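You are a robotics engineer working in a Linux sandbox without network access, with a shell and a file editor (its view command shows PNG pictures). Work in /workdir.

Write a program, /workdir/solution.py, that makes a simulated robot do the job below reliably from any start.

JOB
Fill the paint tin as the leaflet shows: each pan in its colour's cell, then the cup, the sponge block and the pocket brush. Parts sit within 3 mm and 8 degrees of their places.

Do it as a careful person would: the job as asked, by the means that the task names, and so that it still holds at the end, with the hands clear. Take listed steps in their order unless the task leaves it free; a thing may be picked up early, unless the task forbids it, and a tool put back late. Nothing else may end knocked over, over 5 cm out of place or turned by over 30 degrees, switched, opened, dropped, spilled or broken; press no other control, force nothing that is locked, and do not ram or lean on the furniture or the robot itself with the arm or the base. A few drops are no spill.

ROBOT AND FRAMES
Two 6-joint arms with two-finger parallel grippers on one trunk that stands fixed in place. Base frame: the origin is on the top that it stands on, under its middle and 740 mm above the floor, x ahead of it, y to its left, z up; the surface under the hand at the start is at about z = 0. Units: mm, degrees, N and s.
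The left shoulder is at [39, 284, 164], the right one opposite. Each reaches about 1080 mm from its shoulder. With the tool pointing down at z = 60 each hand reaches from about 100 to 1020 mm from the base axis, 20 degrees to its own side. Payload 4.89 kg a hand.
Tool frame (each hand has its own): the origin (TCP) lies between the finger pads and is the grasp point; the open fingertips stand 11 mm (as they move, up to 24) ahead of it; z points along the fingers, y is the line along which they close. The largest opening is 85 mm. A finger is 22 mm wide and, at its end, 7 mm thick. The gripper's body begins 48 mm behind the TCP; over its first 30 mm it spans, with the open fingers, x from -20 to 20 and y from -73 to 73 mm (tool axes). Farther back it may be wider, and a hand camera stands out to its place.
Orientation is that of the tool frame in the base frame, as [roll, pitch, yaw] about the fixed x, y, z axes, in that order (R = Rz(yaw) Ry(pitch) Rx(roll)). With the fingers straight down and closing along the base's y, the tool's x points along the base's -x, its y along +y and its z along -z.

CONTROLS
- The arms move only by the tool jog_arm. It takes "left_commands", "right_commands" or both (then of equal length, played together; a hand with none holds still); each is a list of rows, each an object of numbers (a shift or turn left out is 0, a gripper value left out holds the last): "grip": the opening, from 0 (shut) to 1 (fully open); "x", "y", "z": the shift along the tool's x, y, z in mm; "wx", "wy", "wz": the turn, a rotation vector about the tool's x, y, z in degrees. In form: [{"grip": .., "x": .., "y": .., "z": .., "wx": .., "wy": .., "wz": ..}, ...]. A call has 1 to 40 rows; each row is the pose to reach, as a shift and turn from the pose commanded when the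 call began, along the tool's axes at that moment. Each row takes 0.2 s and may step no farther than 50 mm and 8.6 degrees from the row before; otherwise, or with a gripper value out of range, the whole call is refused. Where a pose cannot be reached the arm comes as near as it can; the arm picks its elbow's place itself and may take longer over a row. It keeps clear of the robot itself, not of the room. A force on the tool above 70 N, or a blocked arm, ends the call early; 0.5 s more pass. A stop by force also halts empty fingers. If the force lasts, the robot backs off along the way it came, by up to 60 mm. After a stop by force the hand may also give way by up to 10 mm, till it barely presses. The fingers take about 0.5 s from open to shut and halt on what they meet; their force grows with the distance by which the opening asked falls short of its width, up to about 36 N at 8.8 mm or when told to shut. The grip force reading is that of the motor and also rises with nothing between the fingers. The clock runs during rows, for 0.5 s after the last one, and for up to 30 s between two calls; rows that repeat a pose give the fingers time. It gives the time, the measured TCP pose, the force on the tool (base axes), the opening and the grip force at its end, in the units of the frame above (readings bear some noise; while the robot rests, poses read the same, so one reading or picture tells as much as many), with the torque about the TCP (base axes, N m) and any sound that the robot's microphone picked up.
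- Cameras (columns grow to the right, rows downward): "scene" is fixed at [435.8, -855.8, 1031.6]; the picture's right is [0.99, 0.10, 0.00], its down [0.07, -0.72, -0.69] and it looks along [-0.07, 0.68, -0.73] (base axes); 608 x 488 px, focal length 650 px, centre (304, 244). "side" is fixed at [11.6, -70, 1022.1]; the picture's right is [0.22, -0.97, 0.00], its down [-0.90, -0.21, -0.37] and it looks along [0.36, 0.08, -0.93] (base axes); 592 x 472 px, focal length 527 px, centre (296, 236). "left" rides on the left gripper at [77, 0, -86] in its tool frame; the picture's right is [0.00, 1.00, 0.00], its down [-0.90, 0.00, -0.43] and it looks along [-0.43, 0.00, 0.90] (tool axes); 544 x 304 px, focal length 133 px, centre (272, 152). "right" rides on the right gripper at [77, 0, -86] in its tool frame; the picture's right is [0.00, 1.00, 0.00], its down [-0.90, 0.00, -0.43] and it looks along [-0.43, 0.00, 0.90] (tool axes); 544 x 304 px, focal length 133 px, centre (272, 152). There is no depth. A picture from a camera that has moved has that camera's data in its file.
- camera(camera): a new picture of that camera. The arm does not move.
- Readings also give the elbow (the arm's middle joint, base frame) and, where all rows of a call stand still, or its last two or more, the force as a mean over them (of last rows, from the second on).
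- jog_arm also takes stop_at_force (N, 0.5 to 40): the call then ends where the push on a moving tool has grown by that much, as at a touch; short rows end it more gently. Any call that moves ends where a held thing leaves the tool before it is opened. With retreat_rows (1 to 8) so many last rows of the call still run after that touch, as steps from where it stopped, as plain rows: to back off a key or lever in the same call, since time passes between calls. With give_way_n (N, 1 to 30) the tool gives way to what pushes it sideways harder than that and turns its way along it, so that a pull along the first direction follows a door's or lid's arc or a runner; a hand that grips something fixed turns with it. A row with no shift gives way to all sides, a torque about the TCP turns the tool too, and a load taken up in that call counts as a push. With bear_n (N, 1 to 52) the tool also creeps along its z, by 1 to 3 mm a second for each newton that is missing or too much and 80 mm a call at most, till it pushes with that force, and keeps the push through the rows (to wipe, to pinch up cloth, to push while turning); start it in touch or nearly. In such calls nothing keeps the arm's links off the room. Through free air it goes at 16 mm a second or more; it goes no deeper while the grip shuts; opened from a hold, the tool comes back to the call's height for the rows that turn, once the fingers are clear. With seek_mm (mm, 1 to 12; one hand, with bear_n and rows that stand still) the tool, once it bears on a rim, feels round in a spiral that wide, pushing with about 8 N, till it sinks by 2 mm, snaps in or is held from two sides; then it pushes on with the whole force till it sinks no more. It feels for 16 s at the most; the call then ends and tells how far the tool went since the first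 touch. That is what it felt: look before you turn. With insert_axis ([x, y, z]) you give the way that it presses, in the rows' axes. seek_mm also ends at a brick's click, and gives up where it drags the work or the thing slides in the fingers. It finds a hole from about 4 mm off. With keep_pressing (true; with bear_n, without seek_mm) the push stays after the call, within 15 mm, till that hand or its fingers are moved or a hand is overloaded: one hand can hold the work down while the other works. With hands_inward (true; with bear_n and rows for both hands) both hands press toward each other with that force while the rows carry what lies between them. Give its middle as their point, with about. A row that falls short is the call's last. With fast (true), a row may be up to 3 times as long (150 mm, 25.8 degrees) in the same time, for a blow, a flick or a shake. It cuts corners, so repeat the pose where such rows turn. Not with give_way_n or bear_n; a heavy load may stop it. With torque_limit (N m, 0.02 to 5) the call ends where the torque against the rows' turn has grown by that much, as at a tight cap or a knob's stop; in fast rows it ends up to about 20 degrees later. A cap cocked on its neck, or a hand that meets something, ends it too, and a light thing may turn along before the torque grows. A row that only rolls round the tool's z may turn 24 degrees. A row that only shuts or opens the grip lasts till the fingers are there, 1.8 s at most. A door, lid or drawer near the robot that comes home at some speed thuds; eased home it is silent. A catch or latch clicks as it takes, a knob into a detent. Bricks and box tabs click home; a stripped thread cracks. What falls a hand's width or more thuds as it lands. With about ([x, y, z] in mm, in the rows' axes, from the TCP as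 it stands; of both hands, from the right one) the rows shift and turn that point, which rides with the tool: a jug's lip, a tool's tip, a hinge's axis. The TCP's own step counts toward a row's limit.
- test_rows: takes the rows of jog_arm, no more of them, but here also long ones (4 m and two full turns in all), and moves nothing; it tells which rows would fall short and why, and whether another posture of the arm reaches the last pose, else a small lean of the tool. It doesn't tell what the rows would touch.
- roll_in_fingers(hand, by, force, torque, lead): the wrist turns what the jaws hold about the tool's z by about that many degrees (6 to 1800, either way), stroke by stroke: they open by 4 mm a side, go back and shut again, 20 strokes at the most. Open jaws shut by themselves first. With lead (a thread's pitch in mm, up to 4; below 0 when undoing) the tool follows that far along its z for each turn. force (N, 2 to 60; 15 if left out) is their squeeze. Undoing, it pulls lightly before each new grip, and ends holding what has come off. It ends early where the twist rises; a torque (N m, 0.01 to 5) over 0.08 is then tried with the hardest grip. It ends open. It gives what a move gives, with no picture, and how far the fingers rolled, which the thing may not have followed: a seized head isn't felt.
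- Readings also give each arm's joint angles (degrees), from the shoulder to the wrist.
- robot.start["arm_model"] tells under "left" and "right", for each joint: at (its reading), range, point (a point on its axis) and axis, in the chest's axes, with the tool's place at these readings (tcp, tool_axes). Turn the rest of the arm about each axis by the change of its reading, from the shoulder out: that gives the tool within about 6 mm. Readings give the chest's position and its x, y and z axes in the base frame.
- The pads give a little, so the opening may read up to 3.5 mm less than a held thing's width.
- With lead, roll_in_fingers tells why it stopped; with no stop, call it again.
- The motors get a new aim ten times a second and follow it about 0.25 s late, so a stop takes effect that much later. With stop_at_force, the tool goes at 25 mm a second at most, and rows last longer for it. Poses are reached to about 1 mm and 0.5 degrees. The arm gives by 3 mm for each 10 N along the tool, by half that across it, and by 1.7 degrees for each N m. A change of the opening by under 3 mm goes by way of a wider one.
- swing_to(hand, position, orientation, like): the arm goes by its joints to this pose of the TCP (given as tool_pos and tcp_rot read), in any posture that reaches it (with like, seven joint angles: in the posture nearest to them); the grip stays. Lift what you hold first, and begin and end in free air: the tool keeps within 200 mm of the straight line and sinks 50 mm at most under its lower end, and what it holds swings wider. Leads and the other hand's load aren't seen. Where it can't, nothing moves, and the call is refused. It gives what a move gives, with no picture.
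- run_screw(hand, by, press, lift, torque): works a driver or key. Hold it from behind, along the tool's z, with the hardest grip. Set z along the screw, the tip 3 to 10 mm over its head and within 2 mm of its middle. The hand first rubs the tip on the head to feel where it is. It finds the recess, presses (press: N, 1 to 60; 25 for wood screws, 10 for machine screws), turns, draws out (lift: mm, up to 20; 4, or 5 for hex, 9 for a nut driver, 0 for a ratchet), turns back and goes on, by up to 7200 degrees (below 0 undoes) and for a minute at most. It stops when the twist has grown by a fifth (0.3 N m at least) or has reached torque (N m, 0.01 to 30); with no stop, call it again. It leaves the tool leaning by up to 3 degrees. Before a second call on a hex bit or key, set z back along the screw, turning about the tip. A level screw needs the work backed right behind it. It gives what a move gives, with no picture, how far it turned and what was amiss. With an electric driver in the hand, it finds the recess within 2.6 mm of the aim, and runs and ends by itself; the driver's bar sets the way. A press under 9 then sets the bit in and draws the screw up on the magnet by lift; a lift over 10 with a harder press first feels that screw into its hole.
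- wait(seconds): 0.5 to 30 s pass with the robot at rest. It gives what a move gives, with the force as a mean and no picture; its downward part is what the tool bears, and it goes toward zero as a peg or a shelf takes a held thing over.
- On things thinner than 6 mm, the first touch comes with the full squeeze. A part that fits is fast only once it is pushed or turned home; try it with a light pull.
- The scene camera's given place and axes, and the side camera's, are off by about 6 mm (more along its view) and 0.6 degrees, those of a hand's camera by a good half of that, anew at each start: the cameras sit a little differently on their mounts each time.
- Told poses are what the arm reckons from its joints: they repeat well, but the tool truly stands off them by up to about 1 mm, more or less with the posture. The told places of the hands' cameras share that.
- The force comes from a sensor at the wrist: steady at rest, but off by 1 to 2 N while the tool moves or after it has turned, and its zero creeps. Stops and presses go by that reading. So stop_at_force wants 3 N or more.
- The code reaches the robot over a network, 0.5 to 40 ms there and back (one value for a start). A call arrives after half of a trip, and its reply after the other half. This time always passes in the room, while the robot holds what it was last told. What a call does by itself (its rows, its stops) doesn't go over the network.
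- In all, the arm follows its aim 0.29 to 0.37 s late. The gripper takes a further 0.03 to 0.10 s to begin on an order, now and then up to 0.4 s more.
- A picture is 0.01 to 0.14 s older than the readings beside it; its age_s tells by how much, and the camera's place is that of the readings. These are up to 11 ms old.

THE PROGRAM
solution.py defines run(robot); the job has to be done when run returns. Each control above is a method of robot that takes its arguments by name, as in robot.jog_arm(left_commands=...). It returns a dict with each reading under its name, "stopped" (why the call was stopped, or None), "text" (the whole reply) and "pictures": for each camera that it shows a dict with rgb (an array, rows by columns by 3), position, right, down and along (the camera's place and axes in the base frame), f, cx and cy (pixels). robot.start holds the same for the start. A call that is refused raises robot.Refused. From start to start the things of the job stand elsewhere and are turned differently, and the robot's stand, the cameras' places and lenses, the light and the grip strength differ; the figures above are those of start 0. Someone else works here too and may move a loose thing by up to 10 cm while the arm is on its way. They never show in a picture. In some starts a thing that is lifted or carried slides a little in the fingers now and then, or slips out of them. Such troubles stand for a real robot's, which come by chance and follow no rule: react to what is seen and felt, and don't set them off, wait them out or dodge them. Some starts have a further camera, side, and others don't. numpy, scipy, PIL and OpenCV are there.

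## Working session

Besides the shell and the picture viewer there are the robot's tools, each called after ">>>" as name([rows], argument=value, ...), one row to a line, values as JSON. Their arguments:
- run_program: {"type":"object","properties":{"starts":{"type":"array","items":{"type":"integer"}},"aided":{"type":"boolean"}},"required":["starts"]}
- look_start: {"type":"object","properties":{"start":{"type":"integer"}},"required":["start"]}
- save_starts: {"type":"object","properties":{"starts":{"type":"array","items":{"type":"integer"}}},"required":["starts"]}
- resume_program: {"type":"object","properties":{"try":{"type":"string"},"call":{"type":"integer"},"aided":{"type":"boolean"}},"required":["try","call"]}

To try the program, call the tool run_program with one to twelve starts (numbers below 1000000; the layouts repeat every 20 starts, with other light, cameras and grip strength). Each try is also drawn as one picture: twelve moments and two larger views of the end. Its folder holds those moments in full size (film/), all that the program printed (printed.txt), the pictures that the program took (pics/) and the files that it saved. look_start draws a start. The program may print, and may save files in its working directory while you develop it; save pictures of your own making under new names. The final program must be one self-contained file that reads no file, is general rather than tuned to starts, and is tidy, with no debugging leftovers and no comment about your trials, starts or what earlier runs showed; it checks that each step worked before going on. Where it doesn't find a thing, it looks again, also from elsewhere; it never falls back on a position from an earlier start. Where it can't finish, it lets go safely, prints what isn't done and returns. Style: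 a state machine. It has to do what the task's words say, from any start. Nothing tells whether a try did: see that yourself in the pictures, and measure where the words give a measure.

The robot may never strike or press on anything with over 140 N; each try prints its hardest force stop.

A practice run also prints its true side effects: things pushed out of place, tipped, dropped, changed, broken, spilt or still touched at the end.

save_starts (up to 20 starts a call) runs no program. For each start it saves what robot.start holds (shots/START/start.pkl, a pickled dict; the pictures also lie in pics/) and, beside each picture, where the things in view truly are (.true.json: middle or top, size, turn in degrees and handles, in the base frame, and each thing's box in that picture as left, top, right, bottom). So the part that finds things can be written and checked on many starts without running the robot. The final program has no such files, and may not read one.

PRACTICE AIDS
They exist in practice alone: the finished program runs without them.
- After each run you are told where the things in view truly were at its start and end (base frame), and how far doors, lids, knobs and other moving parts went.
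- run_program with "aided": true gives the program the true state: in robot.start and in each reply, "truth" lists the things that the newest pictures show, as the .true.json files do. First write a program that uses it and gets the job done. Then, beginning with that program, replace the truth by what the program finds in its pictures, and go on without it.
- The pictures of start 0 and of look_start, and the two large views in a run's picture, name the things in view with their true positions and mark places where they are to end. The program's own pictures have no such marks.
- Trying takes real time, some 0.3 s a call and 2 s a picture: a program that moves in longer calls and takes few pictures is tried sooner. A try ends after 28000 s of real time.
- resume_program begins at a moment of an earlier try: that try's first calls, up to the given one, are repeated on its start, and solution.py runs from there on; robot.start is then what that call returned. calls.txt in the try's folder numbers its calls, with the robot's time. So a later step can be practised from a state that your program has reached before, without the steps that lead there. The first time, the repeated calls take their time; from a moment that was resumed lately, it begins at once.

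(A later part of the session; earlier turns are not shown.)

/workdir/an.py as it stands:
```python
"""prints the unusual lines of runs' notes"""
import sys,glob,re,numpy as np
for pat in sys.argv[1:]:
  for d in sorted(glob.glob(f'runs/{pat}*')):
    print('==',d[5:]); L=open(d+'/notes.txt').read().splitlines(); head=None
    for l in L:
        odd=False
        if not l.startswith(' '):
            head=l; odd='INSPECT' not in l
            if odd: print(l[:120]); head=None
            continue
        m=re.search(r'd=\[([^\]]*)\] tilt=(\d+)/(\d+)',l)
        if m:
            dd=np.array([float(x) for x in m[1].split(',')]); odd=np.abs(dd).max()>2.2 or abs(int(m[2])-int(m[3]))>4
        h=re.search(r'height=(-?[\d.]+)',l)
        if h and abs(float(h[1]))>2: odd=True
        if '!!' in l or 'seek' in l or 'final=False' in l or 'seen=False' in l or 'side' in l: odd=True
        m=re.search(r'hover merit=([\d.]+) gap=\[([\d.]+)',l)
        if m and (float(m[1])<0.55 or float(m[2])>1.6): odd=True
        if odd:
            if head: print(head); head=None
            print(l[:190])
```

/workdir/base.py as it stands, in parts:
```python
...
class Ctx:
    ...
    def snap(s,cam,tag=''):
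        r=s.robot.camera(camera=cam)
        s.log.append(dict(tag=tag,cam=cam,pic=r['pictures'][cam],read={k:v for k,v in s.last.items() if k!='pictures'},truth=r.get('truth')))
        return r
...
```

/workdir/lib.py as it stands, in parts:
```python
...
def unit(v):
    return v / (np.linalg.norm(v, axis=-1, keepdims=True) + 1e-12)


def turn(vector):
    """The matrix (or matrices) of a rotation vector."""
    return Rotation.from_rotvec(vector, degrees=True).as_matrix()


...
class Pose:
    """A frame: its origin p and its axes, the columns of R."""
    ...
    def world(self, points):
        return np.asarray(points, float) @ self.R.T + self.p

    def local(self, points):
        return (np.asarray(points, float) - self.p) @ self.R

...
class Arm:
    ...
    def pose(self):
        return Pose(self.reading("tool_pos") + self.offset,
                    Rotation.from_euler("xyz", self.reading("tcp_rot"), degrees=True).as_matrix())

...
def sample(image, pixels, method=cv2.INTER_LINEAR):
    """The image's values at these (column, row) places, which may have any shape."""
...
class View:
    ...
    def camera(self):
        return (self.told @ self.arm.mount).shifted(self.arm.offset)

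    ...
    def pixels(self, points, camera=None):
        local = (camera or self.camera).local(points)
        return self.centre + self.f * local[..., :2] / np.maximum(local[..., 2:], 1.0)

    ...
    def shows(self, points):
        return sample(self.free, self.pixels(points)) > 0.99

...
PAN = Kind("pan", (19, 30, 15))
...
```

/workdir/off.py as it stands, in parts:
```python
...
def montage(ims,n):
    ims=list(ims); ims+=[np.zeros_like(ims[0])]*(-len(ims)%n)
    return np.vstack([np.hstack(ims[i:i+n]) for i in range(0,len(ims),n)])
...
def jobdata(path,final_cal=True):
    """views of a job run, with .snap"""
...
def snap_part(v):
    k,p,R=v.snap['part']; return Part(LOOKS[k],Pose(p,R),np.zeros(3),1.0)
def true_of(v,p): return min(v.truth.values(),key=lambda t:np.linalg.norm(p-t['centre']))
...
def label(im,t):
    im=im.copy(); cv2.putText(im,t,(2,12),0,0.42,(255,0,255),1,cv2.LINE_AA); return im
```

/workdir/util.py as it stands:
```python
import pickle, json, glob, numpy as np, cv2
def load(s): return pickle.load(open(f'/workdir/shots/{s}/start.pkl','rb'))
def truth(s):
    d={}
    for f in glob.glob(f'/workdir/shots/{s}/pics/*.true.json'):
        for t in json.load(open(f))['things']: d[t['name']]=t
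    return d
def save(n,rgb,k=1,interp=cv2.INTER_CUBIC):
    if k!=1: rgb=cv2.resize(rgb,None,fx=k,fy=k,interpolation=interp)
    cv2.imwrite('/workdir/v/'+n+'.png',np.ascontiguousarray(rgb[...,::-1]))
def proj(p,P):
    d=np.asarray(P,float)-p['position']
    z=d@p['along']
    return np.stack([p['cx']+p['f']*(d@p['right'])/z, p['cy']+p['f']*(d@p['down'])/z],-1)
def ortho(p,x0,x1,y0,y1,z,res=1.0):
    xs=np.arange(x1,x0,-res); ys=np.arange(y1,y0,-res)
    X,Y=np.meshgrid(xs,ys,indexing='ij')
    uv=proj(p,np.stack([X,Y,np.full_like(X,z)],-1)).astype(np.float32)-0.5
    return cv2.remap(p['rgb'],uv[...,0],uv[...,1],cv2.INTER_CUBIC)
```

View /workdir/v/a.png

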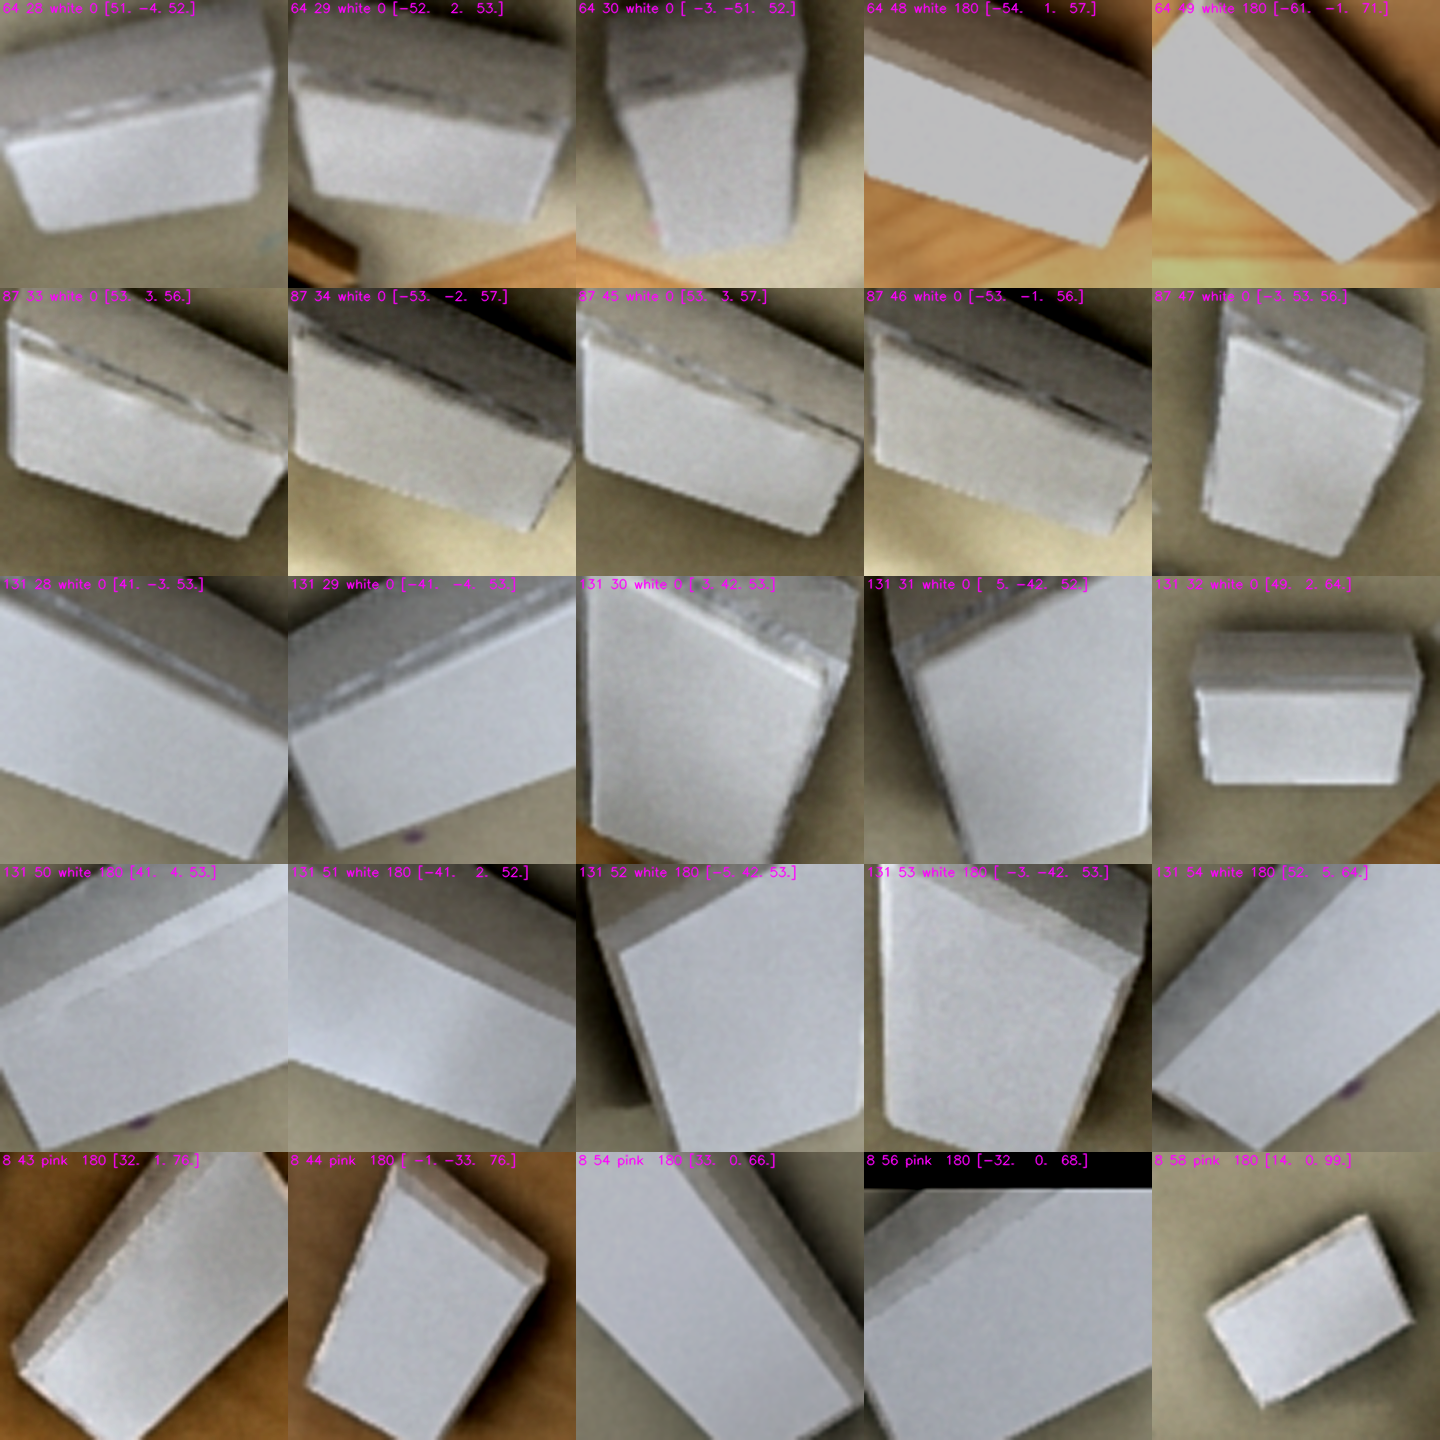

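```bash
cd /workdir; cat > t16.py <<'E'
from off import *
DATA=[]
for r in ('013_start64','013_start87','013_start131','012_start8','012_start0','012_start5','012_start12'):
    rig,room,views=jobdata(r)
    for v in views:
        if v.tag in('peer','near') and v.truth and v.snap['part'][0]==1:
            p=snap_part(v); t=true_of(v,p.pose.p)
            if p.tilt>90: p.pose=p.pose@Pose(R=turn(180*Y))
            DATA.append((r[9:],v,p,t))
def strip(v,p):
    eye=p.pose.local(v.camera.p); k=np.abs(eye[:2]).argmax(); out=np.eye(3)[k]*np.sign(eye[k]); along=np.eye(3)[1-k]
    edge=out*PAN.half+6.5*Z
    across=unit(np.cross(along,eye-edge)); across*=np.sign(across@out)
    L=PAN.half[1-k]-2.5
    pts=edge+np.arange(-L,L+.01,0.5)[:,None,None]*along+np.arange(-4.5,4.01,0.2)[None,:,None]*across
    w=p.pose.world(pts)
    return sample(v.rgb,v.pixels(w),cv2.INTER_CUBIC)/v.arm.balance, v.shows(w).all(), k, np.linalg.norm(v.pixels(p.pose.world(edge+across))-v.pixels(p.pose.world(edge)))
def valley(a):
    left=np.maximum.accumulate(a,1); right=np.maximum.accumulate(a[:,::-1],1)[:,::-1]
    return (np.minimum(left,right)-a).max(1)
if __name__=='__main__':
  for r,v,p,t in DATA:
    s,ok,k,sc=strip(v,p)
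    L=np.log(s+10); Ls=cv2.GaussianBlur(L,(0,0),sigmaX=0.7,sigmaY=2)
    tn=cv2.GaussianBlur(L[...,0]-L[...,2],(0,0),sigmaX=1.5,sigmaY=6)
    mott=np.abs(np.diff(cv2.GaussianBlur(L.mean(2),(0,0),sigmaX=1,sigmaY=1)[::3],2,0))
    print(r,v.index,t['name'][:5],t['tilt'],p.pose.local(v.camera.p).round(),ok,k,f'{sc:.1f}','valley',[round(float(np.median(valley(Ls[...,c]))),3) for c in (0,2)],'tint',round(float(np.median(valley(tn))),3),'mott',mott.mean(0).max().round(3),np.median(mott).round(3))
E
python3 t16.py | awk '{print}' | cut -c1-130
```

```text
64 28 white 0 [51. -4. 52.] True 0 2.6 valley [0.038, 0.029] tint 0.007 mott 0.074 0.01
64 29 white 0 [-52.   2.  53.] True 0 2.6 valley [0.033, 0.039] tint 0.006 mott 0.051 0.015
64 30 white 0 [ -3. -51.  52.] True 1 2.9 valley [0.018, 0.023] tint 0.005 mott 0.08 0.017
64 31 white 0 [59. -4. 67.] True 0 1.7 valley [0.012, 0.008] tint 0.001 mott 0.095 0.011
64 32 white 0 [-60.  -1.  68.] True 0 1.9 valley [0.061, 0.064] tint 0.003 mott 0.054 0.019
64 33 white 0 [ -5. -56.  67.] True 1 2.0 valley [0.01, 0.006] tint 0.001 mott 0.042 0.021
64 34 white 0 [66. -4. 96.] True 0 1.3 valley [0.001, 0.002] tint 0.001 mott 0.069 0.013
64 35 white 0 [-63.  -6.  97.] True 0 2.1 valley [0.033, 0.031] tint 0.008 mott 0.036 0.01
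64 36 white 0 [  4. -66.  97.] True 1 1.6 valley [0.003, 0.004] tint 0.001 mott 0.038 0.012
64 37 white 0 [-52.   5.  56.] True 0 2.5 valley [0.13, 0.108] tint 0.008 mott 0.125 0.015
64 38 white 0 [ 2. 53. 56.] True 1 2.8 valley [0.021, 0.03] tint 0.022 mott 0.047 0.01
64 39 white 0 [56. -5. 71.] True 0 1.7 valley [0.047, 0.06] tint 0.004 mott 0.099 0.007
64 48 white 180 [-54.   1.  57.] True 0 2.6 valley [0.02, 0.006] tint 0.0 mott 0.025 0.007
64 49 white 180 [-61.  -1.  71.] True 0 2.1 valley [0.019, 0.012] tint 0.001 mott 0.032 0.007
64 50 white 180 [ -4. -58.  71.] True 1 1.8 valley [0.029, 0.018] tint 0.0 mott 0.043 0.005
64 51 white 180 [-67.  -1. 100.] True 0 1.5 valley [0.018, 0.002] tint 0.001 mott 0.063 0.012
64 52 white 180 [ 3. 66. 99.] True 1 1.4 valley [0.007, 0.009] tint 0.001 mott 0.005 0.002
64 53 white 180 [  0. -66. 100.] True 1 1.6 valley [0.011, 0.0] tint 0.0 mott 0.05 0.009
64 54 white 180 [-51.   1.  51.] True 0 2.8 valley [0.006, 0.005] tint 0.003 mott 0.026 0.013
64 55 white 180 [ -2. -52.  52.] True 1 2.9 valley [0.01, 0.015] tint 0.0 mott 0.018 0.01
64 56 white 180 [-59.   0.  65.] True 0 2.3 valley [0.004, 0.004] tint 0.001 mott 0.027 0.012
64 57 white 180 [ -2. -59.  65.] True 1 2.4 valley [0.003, 0.002] tint 0.001 mott 0.021 0.01
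64 58 white 180 [ -2. -66.  93.] True 1 2.0 valley [0.0, 0.0] tint 0.001 mott 0.022 0.01
87 33 white 0 [53.  3. 56.] True 0 2.5 valley [0.124, 0.111] tint 0.012 mott 0.094 0.018
87 34 white 0 [-53.  -2.  57.] True 0 2.6 valley [0.111, 0.112] tint 0.003 mott 0.108 0.019
87 35 white 0 [-3. 54. 57.] True 1 2.8 valley [0.032, 0.034] tint 0.023 mott 0.052 0.016
87 36 white 0 [ -3. -52.  57.] True 1 2.8 valley [0.235, 0.248] tint 0.008 mott 0.123 0.02
87 37 white 0 [58.  2. 75.] True 0 1.7 valley [0.064, 0.068] tint 0.002 mott 0.086 0.018
87 38 white 0 [-58.   2.  74.] True 0 2.0 valley [0.172, 0.231] tint 0.037 mott 0.057 0.017
87 39 white 0 [-2. 61. 71.] True 1 1.8 valley [0.067, 0.065] tint 0.003 mott 0.057 0.015
87 40 white 0 [  4. -56.  71.] True 1 2.1 valley [0.159, 0.172] tint 0.025 mott 0.072 0.019
87 41 white 0 [ 66.  -1. 100.] True 0 1.3 valley [0.042, 0.049] tint 0.002 mott 0.117 0.021
87 45 white 0 [53.  3. 57.] True 0 2.6 valley [0.053, 0.06] tint 0.016 mott 0.077 0.016
87 46 white 0 [-53.  -1.  56.] True 0 2.6 valley [0.123, 0.121] tint 0.009 mott 0.09 0.016
87 47 white 0 [-3. 53. 56.] True 1 2.8 valley [0.064, 0.089] tint 0.023 mott 0.141 0.017
87 48 white 0 [ -2. -52.  56.] True 1 2.9 valley [0.138, 0.129] tint 0.004 mott 0.077 0.02
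87 49 white 0 [58.  3. 72.] True 0 1.7 valley [0.045, 0.051] tint 0.004 mott 0.059 0.015
87 50 white 0 [-57.   4.  73.] True 0 2.0 valley [0.157, 0.19] tint 0.007 mott 0.088 0.018
87 51 white 0 [-2. 59. 72.] True 1 1.8 valley [0.073, 0.065] tint 0.003 mott 0.101 0.019
87 52 white 0 [  3. -56.  73.] True 1 2.1 valley [0.952, 1.011] tint 0.007 mott 0.226 0.035
87 53 white 0 [ 65.  -1. 100.] True 0 1.4 valley [0.029, 0.031] tint 0.001 mott 0.113 0.026
87 54 white 0 [-62.   4. 101.] True 0 1.7 valley [0.157, 0.183] tint 0.017 mott 0.042 0.012
87 55 white 0 [  3.  64. 101.] True 1 1.4 valley [0.018, 0.018] tint 0.005 mott 0.135 0.016
87 56 white 0 [  2. -61. 102.] True 1 1.7 valley [0.781, 0.831] tint 0.007 mott 0.217 0.033
131 28 white 0 [41. -3. 53.] True 0 3.5 valley [0.085, 0.147] tint 0.043 mott 0.056 0.012
131 29 white 0 [-41.  -4.  53.] True 0 3.6 valley [0.091, 0.108] tint 0.01 mott 0.068 0.011
131 30 white 0 [ 3. 42. 53.] True 1 4.1 valley [0.011, 0.006] tint 0.011 mott 0.087 0.015
131 31 white 0 [  5. -42.  52.] False 1 4.3 valley [0.043, 0.021] tint 0.046 mott 0.112 0.017
131 32 white 0 [49.  2. 64.] True 0 2.0 valley [0.023, 0.013] tint 0.009 mott 0.015 0.009
131 33 white 0 [-52.  -6.  64.] True 0 2.5 valley [0.033, 0.047] tint 0.008 mott 0.116 0.009
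131 34 white 0 [ 3. 50. 64.] True 1 2.2 valley [0.068, 0.078] tint 0.01 mott 0.093 0.019
131 35 white 0 [  4. -49.  67.] True 1 3.2 valley [0.089, 0.084] tint 0.036 mott 0.1 0.018
131 36 white 0 [61.  5. 90.] True 0 1.6 valley [0.137, 0.159] tint 0.008 mott 0.08 0.019
131 37 white 0 [-60.  -4.  90.] True 0 1.6 valley [0.065, 0.067] tint 0.003 mott 0.063 0.015
131 38 white 0 [ 4. 60. 91.] True 1 1.6 valley [0.009, 0.006] tint 0.006 mott 0.122 0.02
131 39 white 0 [  5. -62.  90.] True 1 2.1 valley [0.079, 0.128] tint 0.034 mott 0.139 0.01
131 50 white 180 [41.  4. 53.] True 0 3.6 valley [0.006, 0.006] tint 0.007 mott 0.025 0.013
131 51 white 180 [-41.   2.  52.] True 0 3.5 valley [0.009, 0.007] tint 0.001 mott 0.023 0.011
131 52 white 180 [-5. 42. 53.] False 1 4.3 valley [0.009, 0.004] tint 0.002 mott 0.032 0.01
131 53 white 180 [ -3. -42.  53.] True 1 4.1 valley [0.006, 0.004] tint 0.001 mott 0.064 0.016
131 54 white 180 [52.  5. 64.] True 0 2.6 valley [0.004, 0.005] tint 0.006 mott 0.038 0.016
131 55 white 180 [-52.   4.  63.] True 0 2.6 valley [0.012, 0.006] tint 0.001 mott 0.048 0.011
131 56 white 180 [-5. 52. 63.] True 1 2.7 valley [0.024, 0.008] tint 0.002 mott 0.058 0.007
131 57 white 180 [ -6. -52.  64.] True 1 2.6 valley [0.004, 0.002] tint 0.0 mott 0.06 0.014
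131 58 white 180 [61.  3. 91.] True 0 1.6 valley [0.004, 0.004] tint 0.003 mott 0.042 0.014
131 59 white 180 [-59.   3.  90.] True 0 1.6 valley [0.02, 0.007] tint 0.001 mott 0.045 0.012
131 60 white 180 [-5. 62. 90.] True 1 2.1 valley [0.015, 0.004] tint 0.002 mott 0.038 0.009
131 61 white 180 [ -3. -60.  90.] True 1 1.6 valley [0.011, 0.008] tint 0.003 mott 0.064 0.023
8 34 white 0 [34. -1. 68.] False 0 3.0 valley [0.055, 0.052] tint 0.019 mott 0.136 0.021
8 35 white 0 [ 1. 32. 68.] True 1 2.8 valley [0.039, 0.018] tint 0.017 mott 0.082 0.016
8 36 white 0 [-31.  -1.  67.] False 0 2.8 valley [0.023, 0.023] tint 0.005 mott 0.098 0.015
8 37 white 0 [  1. -32.  68.] False 1 5.1 valley [0.012, 0.005] tint 0.002 mott 0.203 0.025
8 38 white 0 [15.  1. 99.] True 0 1.6 valley [0.237, 0.205] tint 0.0 mott 0.179 0.029
8 39 white 0 [-13.   0.  99.] True 0 1.7 valley [0.287, 0.245] tint 0.003 mott 0.103 0.018
8 43 pink  180 [32.  1. 76.] True 0 2.3 valley [0.044, 0.012] tint 0.001 mott 0.044 0.017
8 44 pink  180 [ -1. -33.  76.] True 1 2.5 valley [0.155, 0.118] tint 0.001 mott 0.045 0.013
8 45 pink  180 [ 16.  -1. 108.] True 0 1.5 valley [0.198, 0.111] tint 0.0 mott 0.051 0.015
8 46 pink  180 [-15.  -1. 108.] True 0 1.6 valley [0.228, 0.203] tint 0.001 mott 0.062 0.016
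8 47 pink  180 [ 17.   5. 107.] True 0 1.5 valley [0.175, 0.169] tint 0.004 mott 0.063 0.021
8 48 pink  180 [-16.   5. 107.] True 0 1.4 valley [0.133, 0.167] tint 0.004 mott 0.063 0.02
8 54 pink  180 [33.  0. 66.] True 0 2.7 valley [0.013, 0.007] tint 0.002 mott 0.047 0.011
8 55 pink  180 [ 1. 33. 68.] False 1 4.9 valley [0.013, 0.004] tint 0.001 mott 0.012 0.006
8 56 pink  180 [-32.   0.  68.] False 0 4.1 valley [0.008, 0.003] tint 0.001 mott 0.047 0.012
8 57 pink  180 [ -1. -31.  68.] False 1 5.0 valley [0.001, 0.0] tint 0.0 mott 0.074 0.009
8 58 pink  180 [14.  0. 99.] True 0 1.7 valley [0.281, 0.25] tint 0.001 mott 0.054 0.013
8 59 pink  180 [-16.   0.  98.] True 0 1.8 valley [0.165, 0.118] tint 0.004 mott 0.047 0.012
8 88 white 0 [33. -1. 67.] True 0 2.7 valley [0.044, 0.017] tint 0.024 mott 0.068 0.014
8 89 white 0 [-0. 32. 67.] True 1 2.8 valley [0.228, 0.153] tint 0.022 mott 0.112 0.02
8 90 white 0 [-31.  -1.  68.] True 0 2.6 valley [0.05, 0.032] tint 0.007 mott 0.143 0.022
8 91 white 0 [ -0. -32.  67.] False 1 5.0 valley [0.002, 0.0] tint 0.002 mott 0.329 0.023
8 92 white 0 [16.  2. 99.] True 0 1.7 valley [0.246, 0.21] tint 0.0 mott 0.101 0.019
8 93 white 0 [-14.   1.  99.] True 0 1.7 valley [0.289, 0.219] tint 0.004 mott 0.14 0.024
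8 97 white 0 [34. -1. 68.] False 0 2.7 valley [0.052, 0.007] tint 0.026 mott 0.069 0.016
8 98 white 0 [ 1. 32. 68.] True 1 2.8 valley [0.164, 0.091] tint 0.018 mott 0.092 0.016
8 99 white 0 [-32.  -1.  68.] True 0 2.6 valley [0.025, 0.025] tint 0.004 mott 0.098 0.017
8 100 white 0 [  0. -31.  68.] False 1 5.1 valley [0.001, 0.001] tint 0.002 mott 0.158 0.017
8 101 white 0 [16.  1. 99.] True 0 1.7 valley [0.277, 0.254] tint 0.0 mott 0.121 0.02
8 102 white 0 [-14.   1.  99.] True 0 1.7 valley [0.222, 0.162] tint 0.001 mott 0.129 0.02
8 106 white 0 [33. -1. 67.] False 0 2.7 valley [0.049, 0.003] tint 0.025 mott 0.061 0.015
8 107 white 0 [ 0. 32. 67.] True 1 2.8 valley [0.128, 0.059] tint 0.018 mott 0.075 0.023
8 108 white 0 [-31.  -0.  68.] True 0 2.6 valley [0.017, 0.018] tint 0.005 mott 0.085 0.022
8 109 white 0 [  0. -31.  68.] False 1 5.2 valley [0.001, 0.002] tint 0.001 mott 0.187 0.01
8 110 white 0 [ 16.   2. 100.] True 0 1.7 valley [0.325, 0.279] tint 0.001 mott 0.106 0.024
8 111 white 0 [-14.   1.  99.] True 0 1.7 valley [0.23, 0.18] tint 0.003 mott 0.141 0.019
8 115 white 0 [34. -1. 67.] False 0 2.7 valley [0.046, 0.002] tint 0.029 mott 0.061 0.017
8 116 white 0 [-0. 33. 67.] True 1 2.8 valley [0.033, 0.017] tint 0.015 mott 0.123 0.013
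8 117 white 0 [-32.  -1.  68.] True 0 2.6 valley [0.032, 0.028] tint 0.005 mott 0.085 0.016
8 118 white 0 [  0. -32.  68.] False 1 5.1 valley [0.001, 0.0] tint 0.001 mott 0.206 0.014
8 119 white 0 [16.  2. 99.] True 0 1.7 valley [0.303, 0.261] tint 0.001 mott 0.08 0.02
8 120 white 0 [-13.   2.  99.] True 0 1.7 valley [0.245, 0.179] tint 0.004 mott 0.137 0.02
8 124 white 0 [34. -1. 67.] False 0 2.7 valley [0.039, 0.007] tint 0.024 mott 0.063 0.015
8 125 white 0 [-0. 33. 67.] True 1 2.8 valley [0.12, 0.057] tint 0.02 mott 0.112 0.019
8 126 white 0 [-32.  -0.  67.] True 0 2.6 valley [0.033, 0.025] tint 0.006 mott 0.098 0.017
8 127 white 0 [  1. -32.  67.] False 1 5.1 valley [0.003, 0.002] tint 0.001 mott 0.194 0.013
8 128 white 0 [ 16.   1. 100.] True 0 1.7 valley [0.297, 0.262] tint 0.0 mott 0.134 0.023
8 129 white 0 [-14.   2.  98.] True 0 1.7 valley [0.23, 0.189] tint 0.005 mott 0.111 0.023
8 133 white 0 [34. -1. 67.] False 0 2.7 valley [0.051, 0.027] tint 0.023 mott 0.061 0.014
8 134 white 0 [ 0. 32. 68.] True 1 2.8 valley [0.169, 0.101] tint 0.024 mott 0.104 0.016
8 135 white 0 [-32.  -0.  68.] True 0 2.6 valley [0.043, 0.026] tint 0.007 mott 0.087 0.017
8 136 white 0 [  0. -32.  68.] False 1 5.0 valley [0.006, 0.004] tint 0.001 mott 0.304 0.012
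8 137 white 0 [15.  1. 99.] True 0 1.7 valley [0.323, 0.306] tint 0.0 mott 0.105 0.016
8 138 white 0 [-14.   1.  99.] True 0 1.7 valley [0.214, 0.162] tint 0.004 mott 0.13 0.019
8 142 white 0 [34. -1. 67.] True 0 2.7 valley [0.054, 0.005] tint 0.024 mott 0.077 0.015
8 143 white 0 [ 0. 32. 68.] True 1 2.8 valley [0.182, 0.109] tint 0.023 mott 0.116 0.019
8 144 white 0 [-32.  -0.  67.] True 0 2.6 valley [0.024, 0.024] tint 0.003 mott 0.065 0.021
8 145 white 0 [  1. -31.  68.] False 1 5.2 valley [0.004, 0.003] tint 0.002 mott 0.19 0.02
8 146 white 0 [16.  2. 99.] True 0 1.7 valley [0.288, 0.256] tint 0.0 mott 0.093 0.02
8 147 white 0 [-14.   1.  99.] True 0 1.6 valley [0.298, 0.209] tint 0.009 mott 0.105 0.022
8 151 white 0 [33. -1. 68.] True 0 2.7 valley [0.052, 0.012] tint 0.023 mott 0.075 0.015
8 152 white 0 [ 1. 32. 67.] True 1 2.8 valley [0.204, 0.131] tint 0.021 mott 0.172 0.028
8 153 white 0 [-32.  -1.  68.] True 0 2.6 valley [0.019, 0.015] tint 0.007 mott 0.078 0.02
8 154 white 0 [  0. -32.  68.] False 1 5.1 valley [0.003, 0.001] tint 0.0 mott 0.087 0.012
8 155 white 0 [15.  2. 99.] True 0 1.7 valley [0.285, 0.254] tint 0.0 mott 0.104 0.017
8 156 white 0 [-14.   1.  99.] True 0 1.6 valley [0.275, 0.215] tint 0.004 mott 0.134 0.023
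0 34 white 19 [34. 27. 72.] True 0 2.2 valley [0.251, 0.251] tint 0.003 mott 0.087 0.021
0 35 white 19 [ 0. 57. 61.] True 1 2.5 valley [0.068, 0.041] tint 0.002 mott 0.088 0.009
0 36 white 19 [-37.  21.  72.] True 0 3.6 valley [0.283, 0.372] tint 0.0 mott 0.104 0.011
0 37 white 19 [ 2. -8. 84.] True 1 2.2 valley [0.646, 0.559] tint 0.0 mott 0.115 0.027
0 38 white 19 [ 15.  36. 103.] True 1 1.4 valley [0.102, 0.095] tint 0.003 mott 0.337 0.017
0 39 white 19 [-15.  35. 102.] True 1 1.5 valley [0.205, 0.204] tint 0.003 mott 0.306 0.01
0 45 white 0 [37.  2. 71.] True 0 3.5 valley [0.174, 0.121] tint 0.011 mott 0.045 0.008
0 46 white 0 [-0. 37. 72.] False 1 4.1 valley [0.045, 0.02] tint 0.011 mott 0.153 0.017
0 47 white 0 [-37.  -1.  71.] False 0 3.6 valley [0.08, 0.173] tint 0.052 mott 0.083 0.016
0 48 white 0 [  1. -37.  70.] False 1 4.3 valley [0.111, 0.038] tint 0.003 mott 0.319 0.024
0 49 white 0 [ 18.  -1. 105.] True 0 1.6 valley [0.163, 0.157] tint 0.001 mott 0.103 0.019
0 50 white 0 [-14.  -2. 105.] True 0 1.6 valley [0.423, 0.494] tint 0.006 mott 0.145 0.013
5 45 white 0 [29.  0. 69.] False 0 4.6 valley [0.004, 0.002] tint 0.001 mott 0.357 0.022
5 46 white 0 [ 2. 31. 70.] False 1 5.3 valley [0.002, 0.002] tint 0.001 mott 0.082 0.009
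5 47 white 0 [-30.   0.  69.] False 0 4.5 valley [0.005, 0.005] tint 0.008 mott 0.106 0.012
5 48 white 0 [ -0. -30.  69.] False 1 5.4 valley [0.0, 0.0] tint 0.0 mott 0.094 0.007
5 49 white 0 [ 14.   4. 100.] True 0 1.7 valley [0.341, 0.384] tint 0.009 mott 0.103 0.019
5 50 white 0 [-15.   3.  99.] True 0 1.6 valley [0.215, 0.219] tint 0.014 mott 0.135 0.016
12 39 white 0 [31. -0. 68.] False 0 4.4 valley [0.251, 0.197] tint 0.013 mott 0.138 0.014
12 40 white 0 [-29.   2.  67.] False 0 4.5 valley [0.128, 0.064] tint 0.043 mott 0.217 0.018
12 41 white 0 [ -3. -33.  66.] False 1 3.1 valley [0.102, 0.131] tint 0.022 mott 0.12 0.027
12 42 white 0 [15. -3. 98.] True 0 1.7 valley [0.175, 0.174] tint 0.003 mott 0.088 0.02
12 43 white 0 [-15.  -2.  98.] True 0 1.8 valley [0.526, 0.685] tint 0.001 mott 0.135 0.027
12 44 white 0 [ -1. -27.  67.] False 1 6.7 valley [0.002, 0.002] tint 0.0 mott 0.184 0.01
```

```bash
cd /workdir; cat > t17.py <<'E'
from t16 import *
ims=[]
for r,v,p,t in DATA:
    if v.tag!='peer': continue
    if r=='87' and v.index>41: continue
    s,ok,k,sc=strip(v,p)
    if not ok: continue
    s=s.transpose(1,0,2); L=np.log(s+10); hp=L-cv2.GaussianBlur(L,(0,0),sigmaX=0.1,sigmaY=6)
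    im=(128+hp*900).clip(0,255).astype(np.uint8); im=cv2.resize(im,(176,110),interpolation=cv2.INTER_CUBIC)
    ims.append(label(im,f"{r} {v.index} {t['tilt']} {sc:.1f}"))
save('a',montage(ims,8))
E
python3 t17.py
```

```text
(no output)
```

View /workdir/v/a.png

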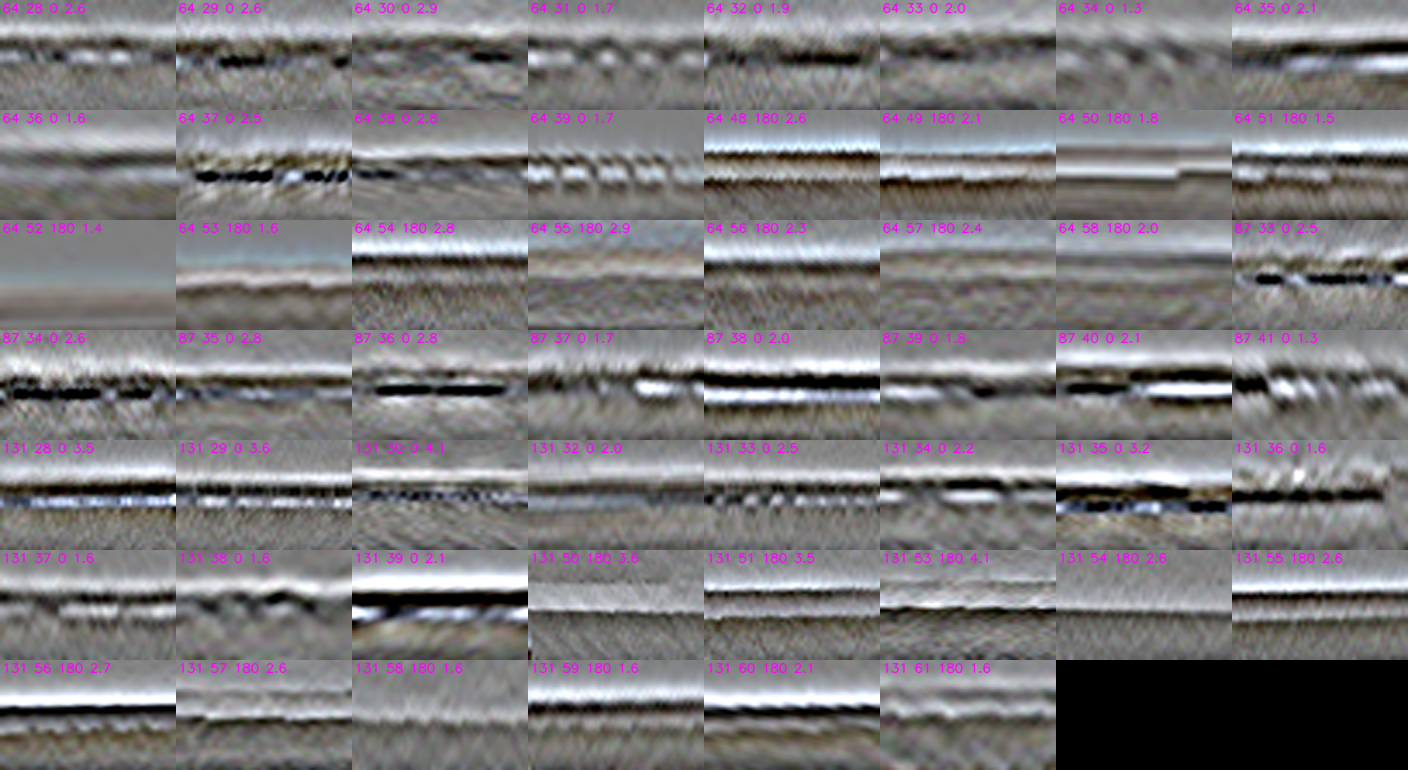

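```bash
cd /workdir; cat > t17.py <<'E'
from t16 import *
from collections import defaultdict
G=defaultdict(list)
for r,v,p,t in DATA:
    s,ok,k,sc=strip(v,p)
    eye=p.pose.local(v.camera.p)
    if not ok or np.abs(eye[:2]).max()-PAN.half[k]<0.33*(eye[2]-7) or t['tilt']==19: continue
    L=np.log(s+10)[:,4:-5]
    A=cv2.GaussianBlur(L,(0,0),sigmaX=0.6,sigmaY=1.0)
    f1=np.percentile(valley(A[...,2]),85); f2=np.percentile(np.minimum(valley(A[...,2]),valley(A[...,0])),85)
    tn=cv2.GaussianBlur(L[...,0]-L[...,2],(0,0),sigmaX=1.5,sigmaY=6); f3=np.median(valley(tn))
    G[r,t['name'][:5],t['tilt'],v.tag].append((f1,f2,f3))
for k,f in G.items():
    f=(np.array(f)*1000).round().astype(int)[:12]
    print(k); 
    for c in f.T: print('    ',c)
E
python3 t17.py
```

```text
('64', 'white', 0, 'peer')
     [ 92 115  89  49 162  45   8 181  18 256  67 134]
     [ 72 115  89  47 144  43   8 152  16 254  58 108]
     [ 7  6  4  1  3  1  0  8  0  8 18  4]
('64', 'white', 180, 'peer')
     [20  8 28 10  2  0 12 23  4  3  0]
     [20  8 28 10  2  0  8 21  3  3  0]
     [0 0 0 0 1 0 0 0 0 0 0]
('87', 'white', 0, 'peer')
     [200 217  95 394 177 277 143 309 215 268 277 165]
     [195 203  58 361 150 214 115 239 188 249 256 117]
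     [12  2 23  8  2 37  3 25  0 16  8 23]
('131', 'white', 0, 'peer')
     [203 160  37  49  89 209 161 210 135  36 253]
     [127 139  35  34  71 179 144 188 127  36 196]
     [43 10 11  9  8 10 36  8  2  4 34]
('131', 'white', 180, 'peer')
     [16 13 15 10 11 17  7  8 21 16 16]
     [15 13 13  7 11 17  6  8 21 16 16]
     [7 1 0 6 0 2 0 3 0 0 0]
('8', 'pink ', 180, 'near')
     [8]
     [8]
     [0]
('8', 'white', 0, 'near')
     [87 70 72 46 57 65 76 67 65 57 45]
     [65 67 67 46 56 59 72 60 55 46 41]
     [24  7  4  5  5  6  7 24  3 23  7]
('0', 'white', 0, 'near')
     [245]
     [245]
     [11]
```

```bash
cd /workdir; python3 an.py 012_start5 | cut -c1-150; grep -c "plan " runs/012_start*/notes.txt
```

```text
== 012_start5
71s INSPECT yellow look0 [257.,344.,17.] tilt0 m0.68
  plan left final=False w=19.0 depth=4.0 lean=7 look0 flat=True tilt=0 m=0.86
130s INSPECT white look2 [282.,-330.,9.] tilt90 m1.00
  [38] paint side p=[-4.58,-4.83]
  plan right final=False w=30.0 depth=-3.2 lean=45 look2 flat=True tilt=90 m=0.95
220s INSPECT orange look0 [558.,-221.,7.] tilt0 m0.84
  [58] insert shift=[-0.25,-0.14,-0.25] height=2.7 seen=True true orange d=[-0.8,0.3,0.2] tilt=0/0 yaw=90.0
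  [58] seek height=0. text=stopped in row 2 (right hand): it sank and bears again, or is held from two sides; the commanded pose is now the measured o
372s SEARCH blue 
404s INSPECT blue look0 [209.,-200.,15.] tilt31 m0.89
  plan right final=False w=19.0 depth=2.3 lean=16 look0 flat=False tilt=33 m=0.90
497s INSPECT grey look0 [400.,-211.,16.] tilt0 m0.78
  [121] insert shift=[0.,0.,0.] height=0.2 seen=False true grey p d=[-0.4,0.6,-0.3] tilt=0/0 yaw=-90.0
524s INSPECT brown look0 [276.,186.,16.] tilt0 m0.95
  plan left final=False w=30.0 depth=-4.4 lean=0 look0 flat=True tilt=0 m=0.94
  !! CARRY: the fingers are 19.6 mm apart and don't hold it
545s RECOVER brown look0 [275.,187.,16.] tilt0 m0.94
546s SEARCH brown 
607s INSPECT cup look5 [467.,-182.,20.] tilt0 m0.75
  [147] insert shift=[0.,0.,0.] height=-0. seen=False true small  d=[-1.7,-0.1,-0.] tilt=0/0 yaw=98.0
665s INSPECT brush look6 [389.,358.,23.] tilt90 m0.87
  [159] insert shift=[-0.2,0.77,-0.05] height=-0.17 seen=True true pocket d=[0.5,0.8,2.3] tilt=90/90 yaw=0.0
runs/012_start0/notes.txt:21
runs/012_start12/notes.txt:22
runs/012_start5/notes.txt:19
runs/012_start8/notes.txt:19
```

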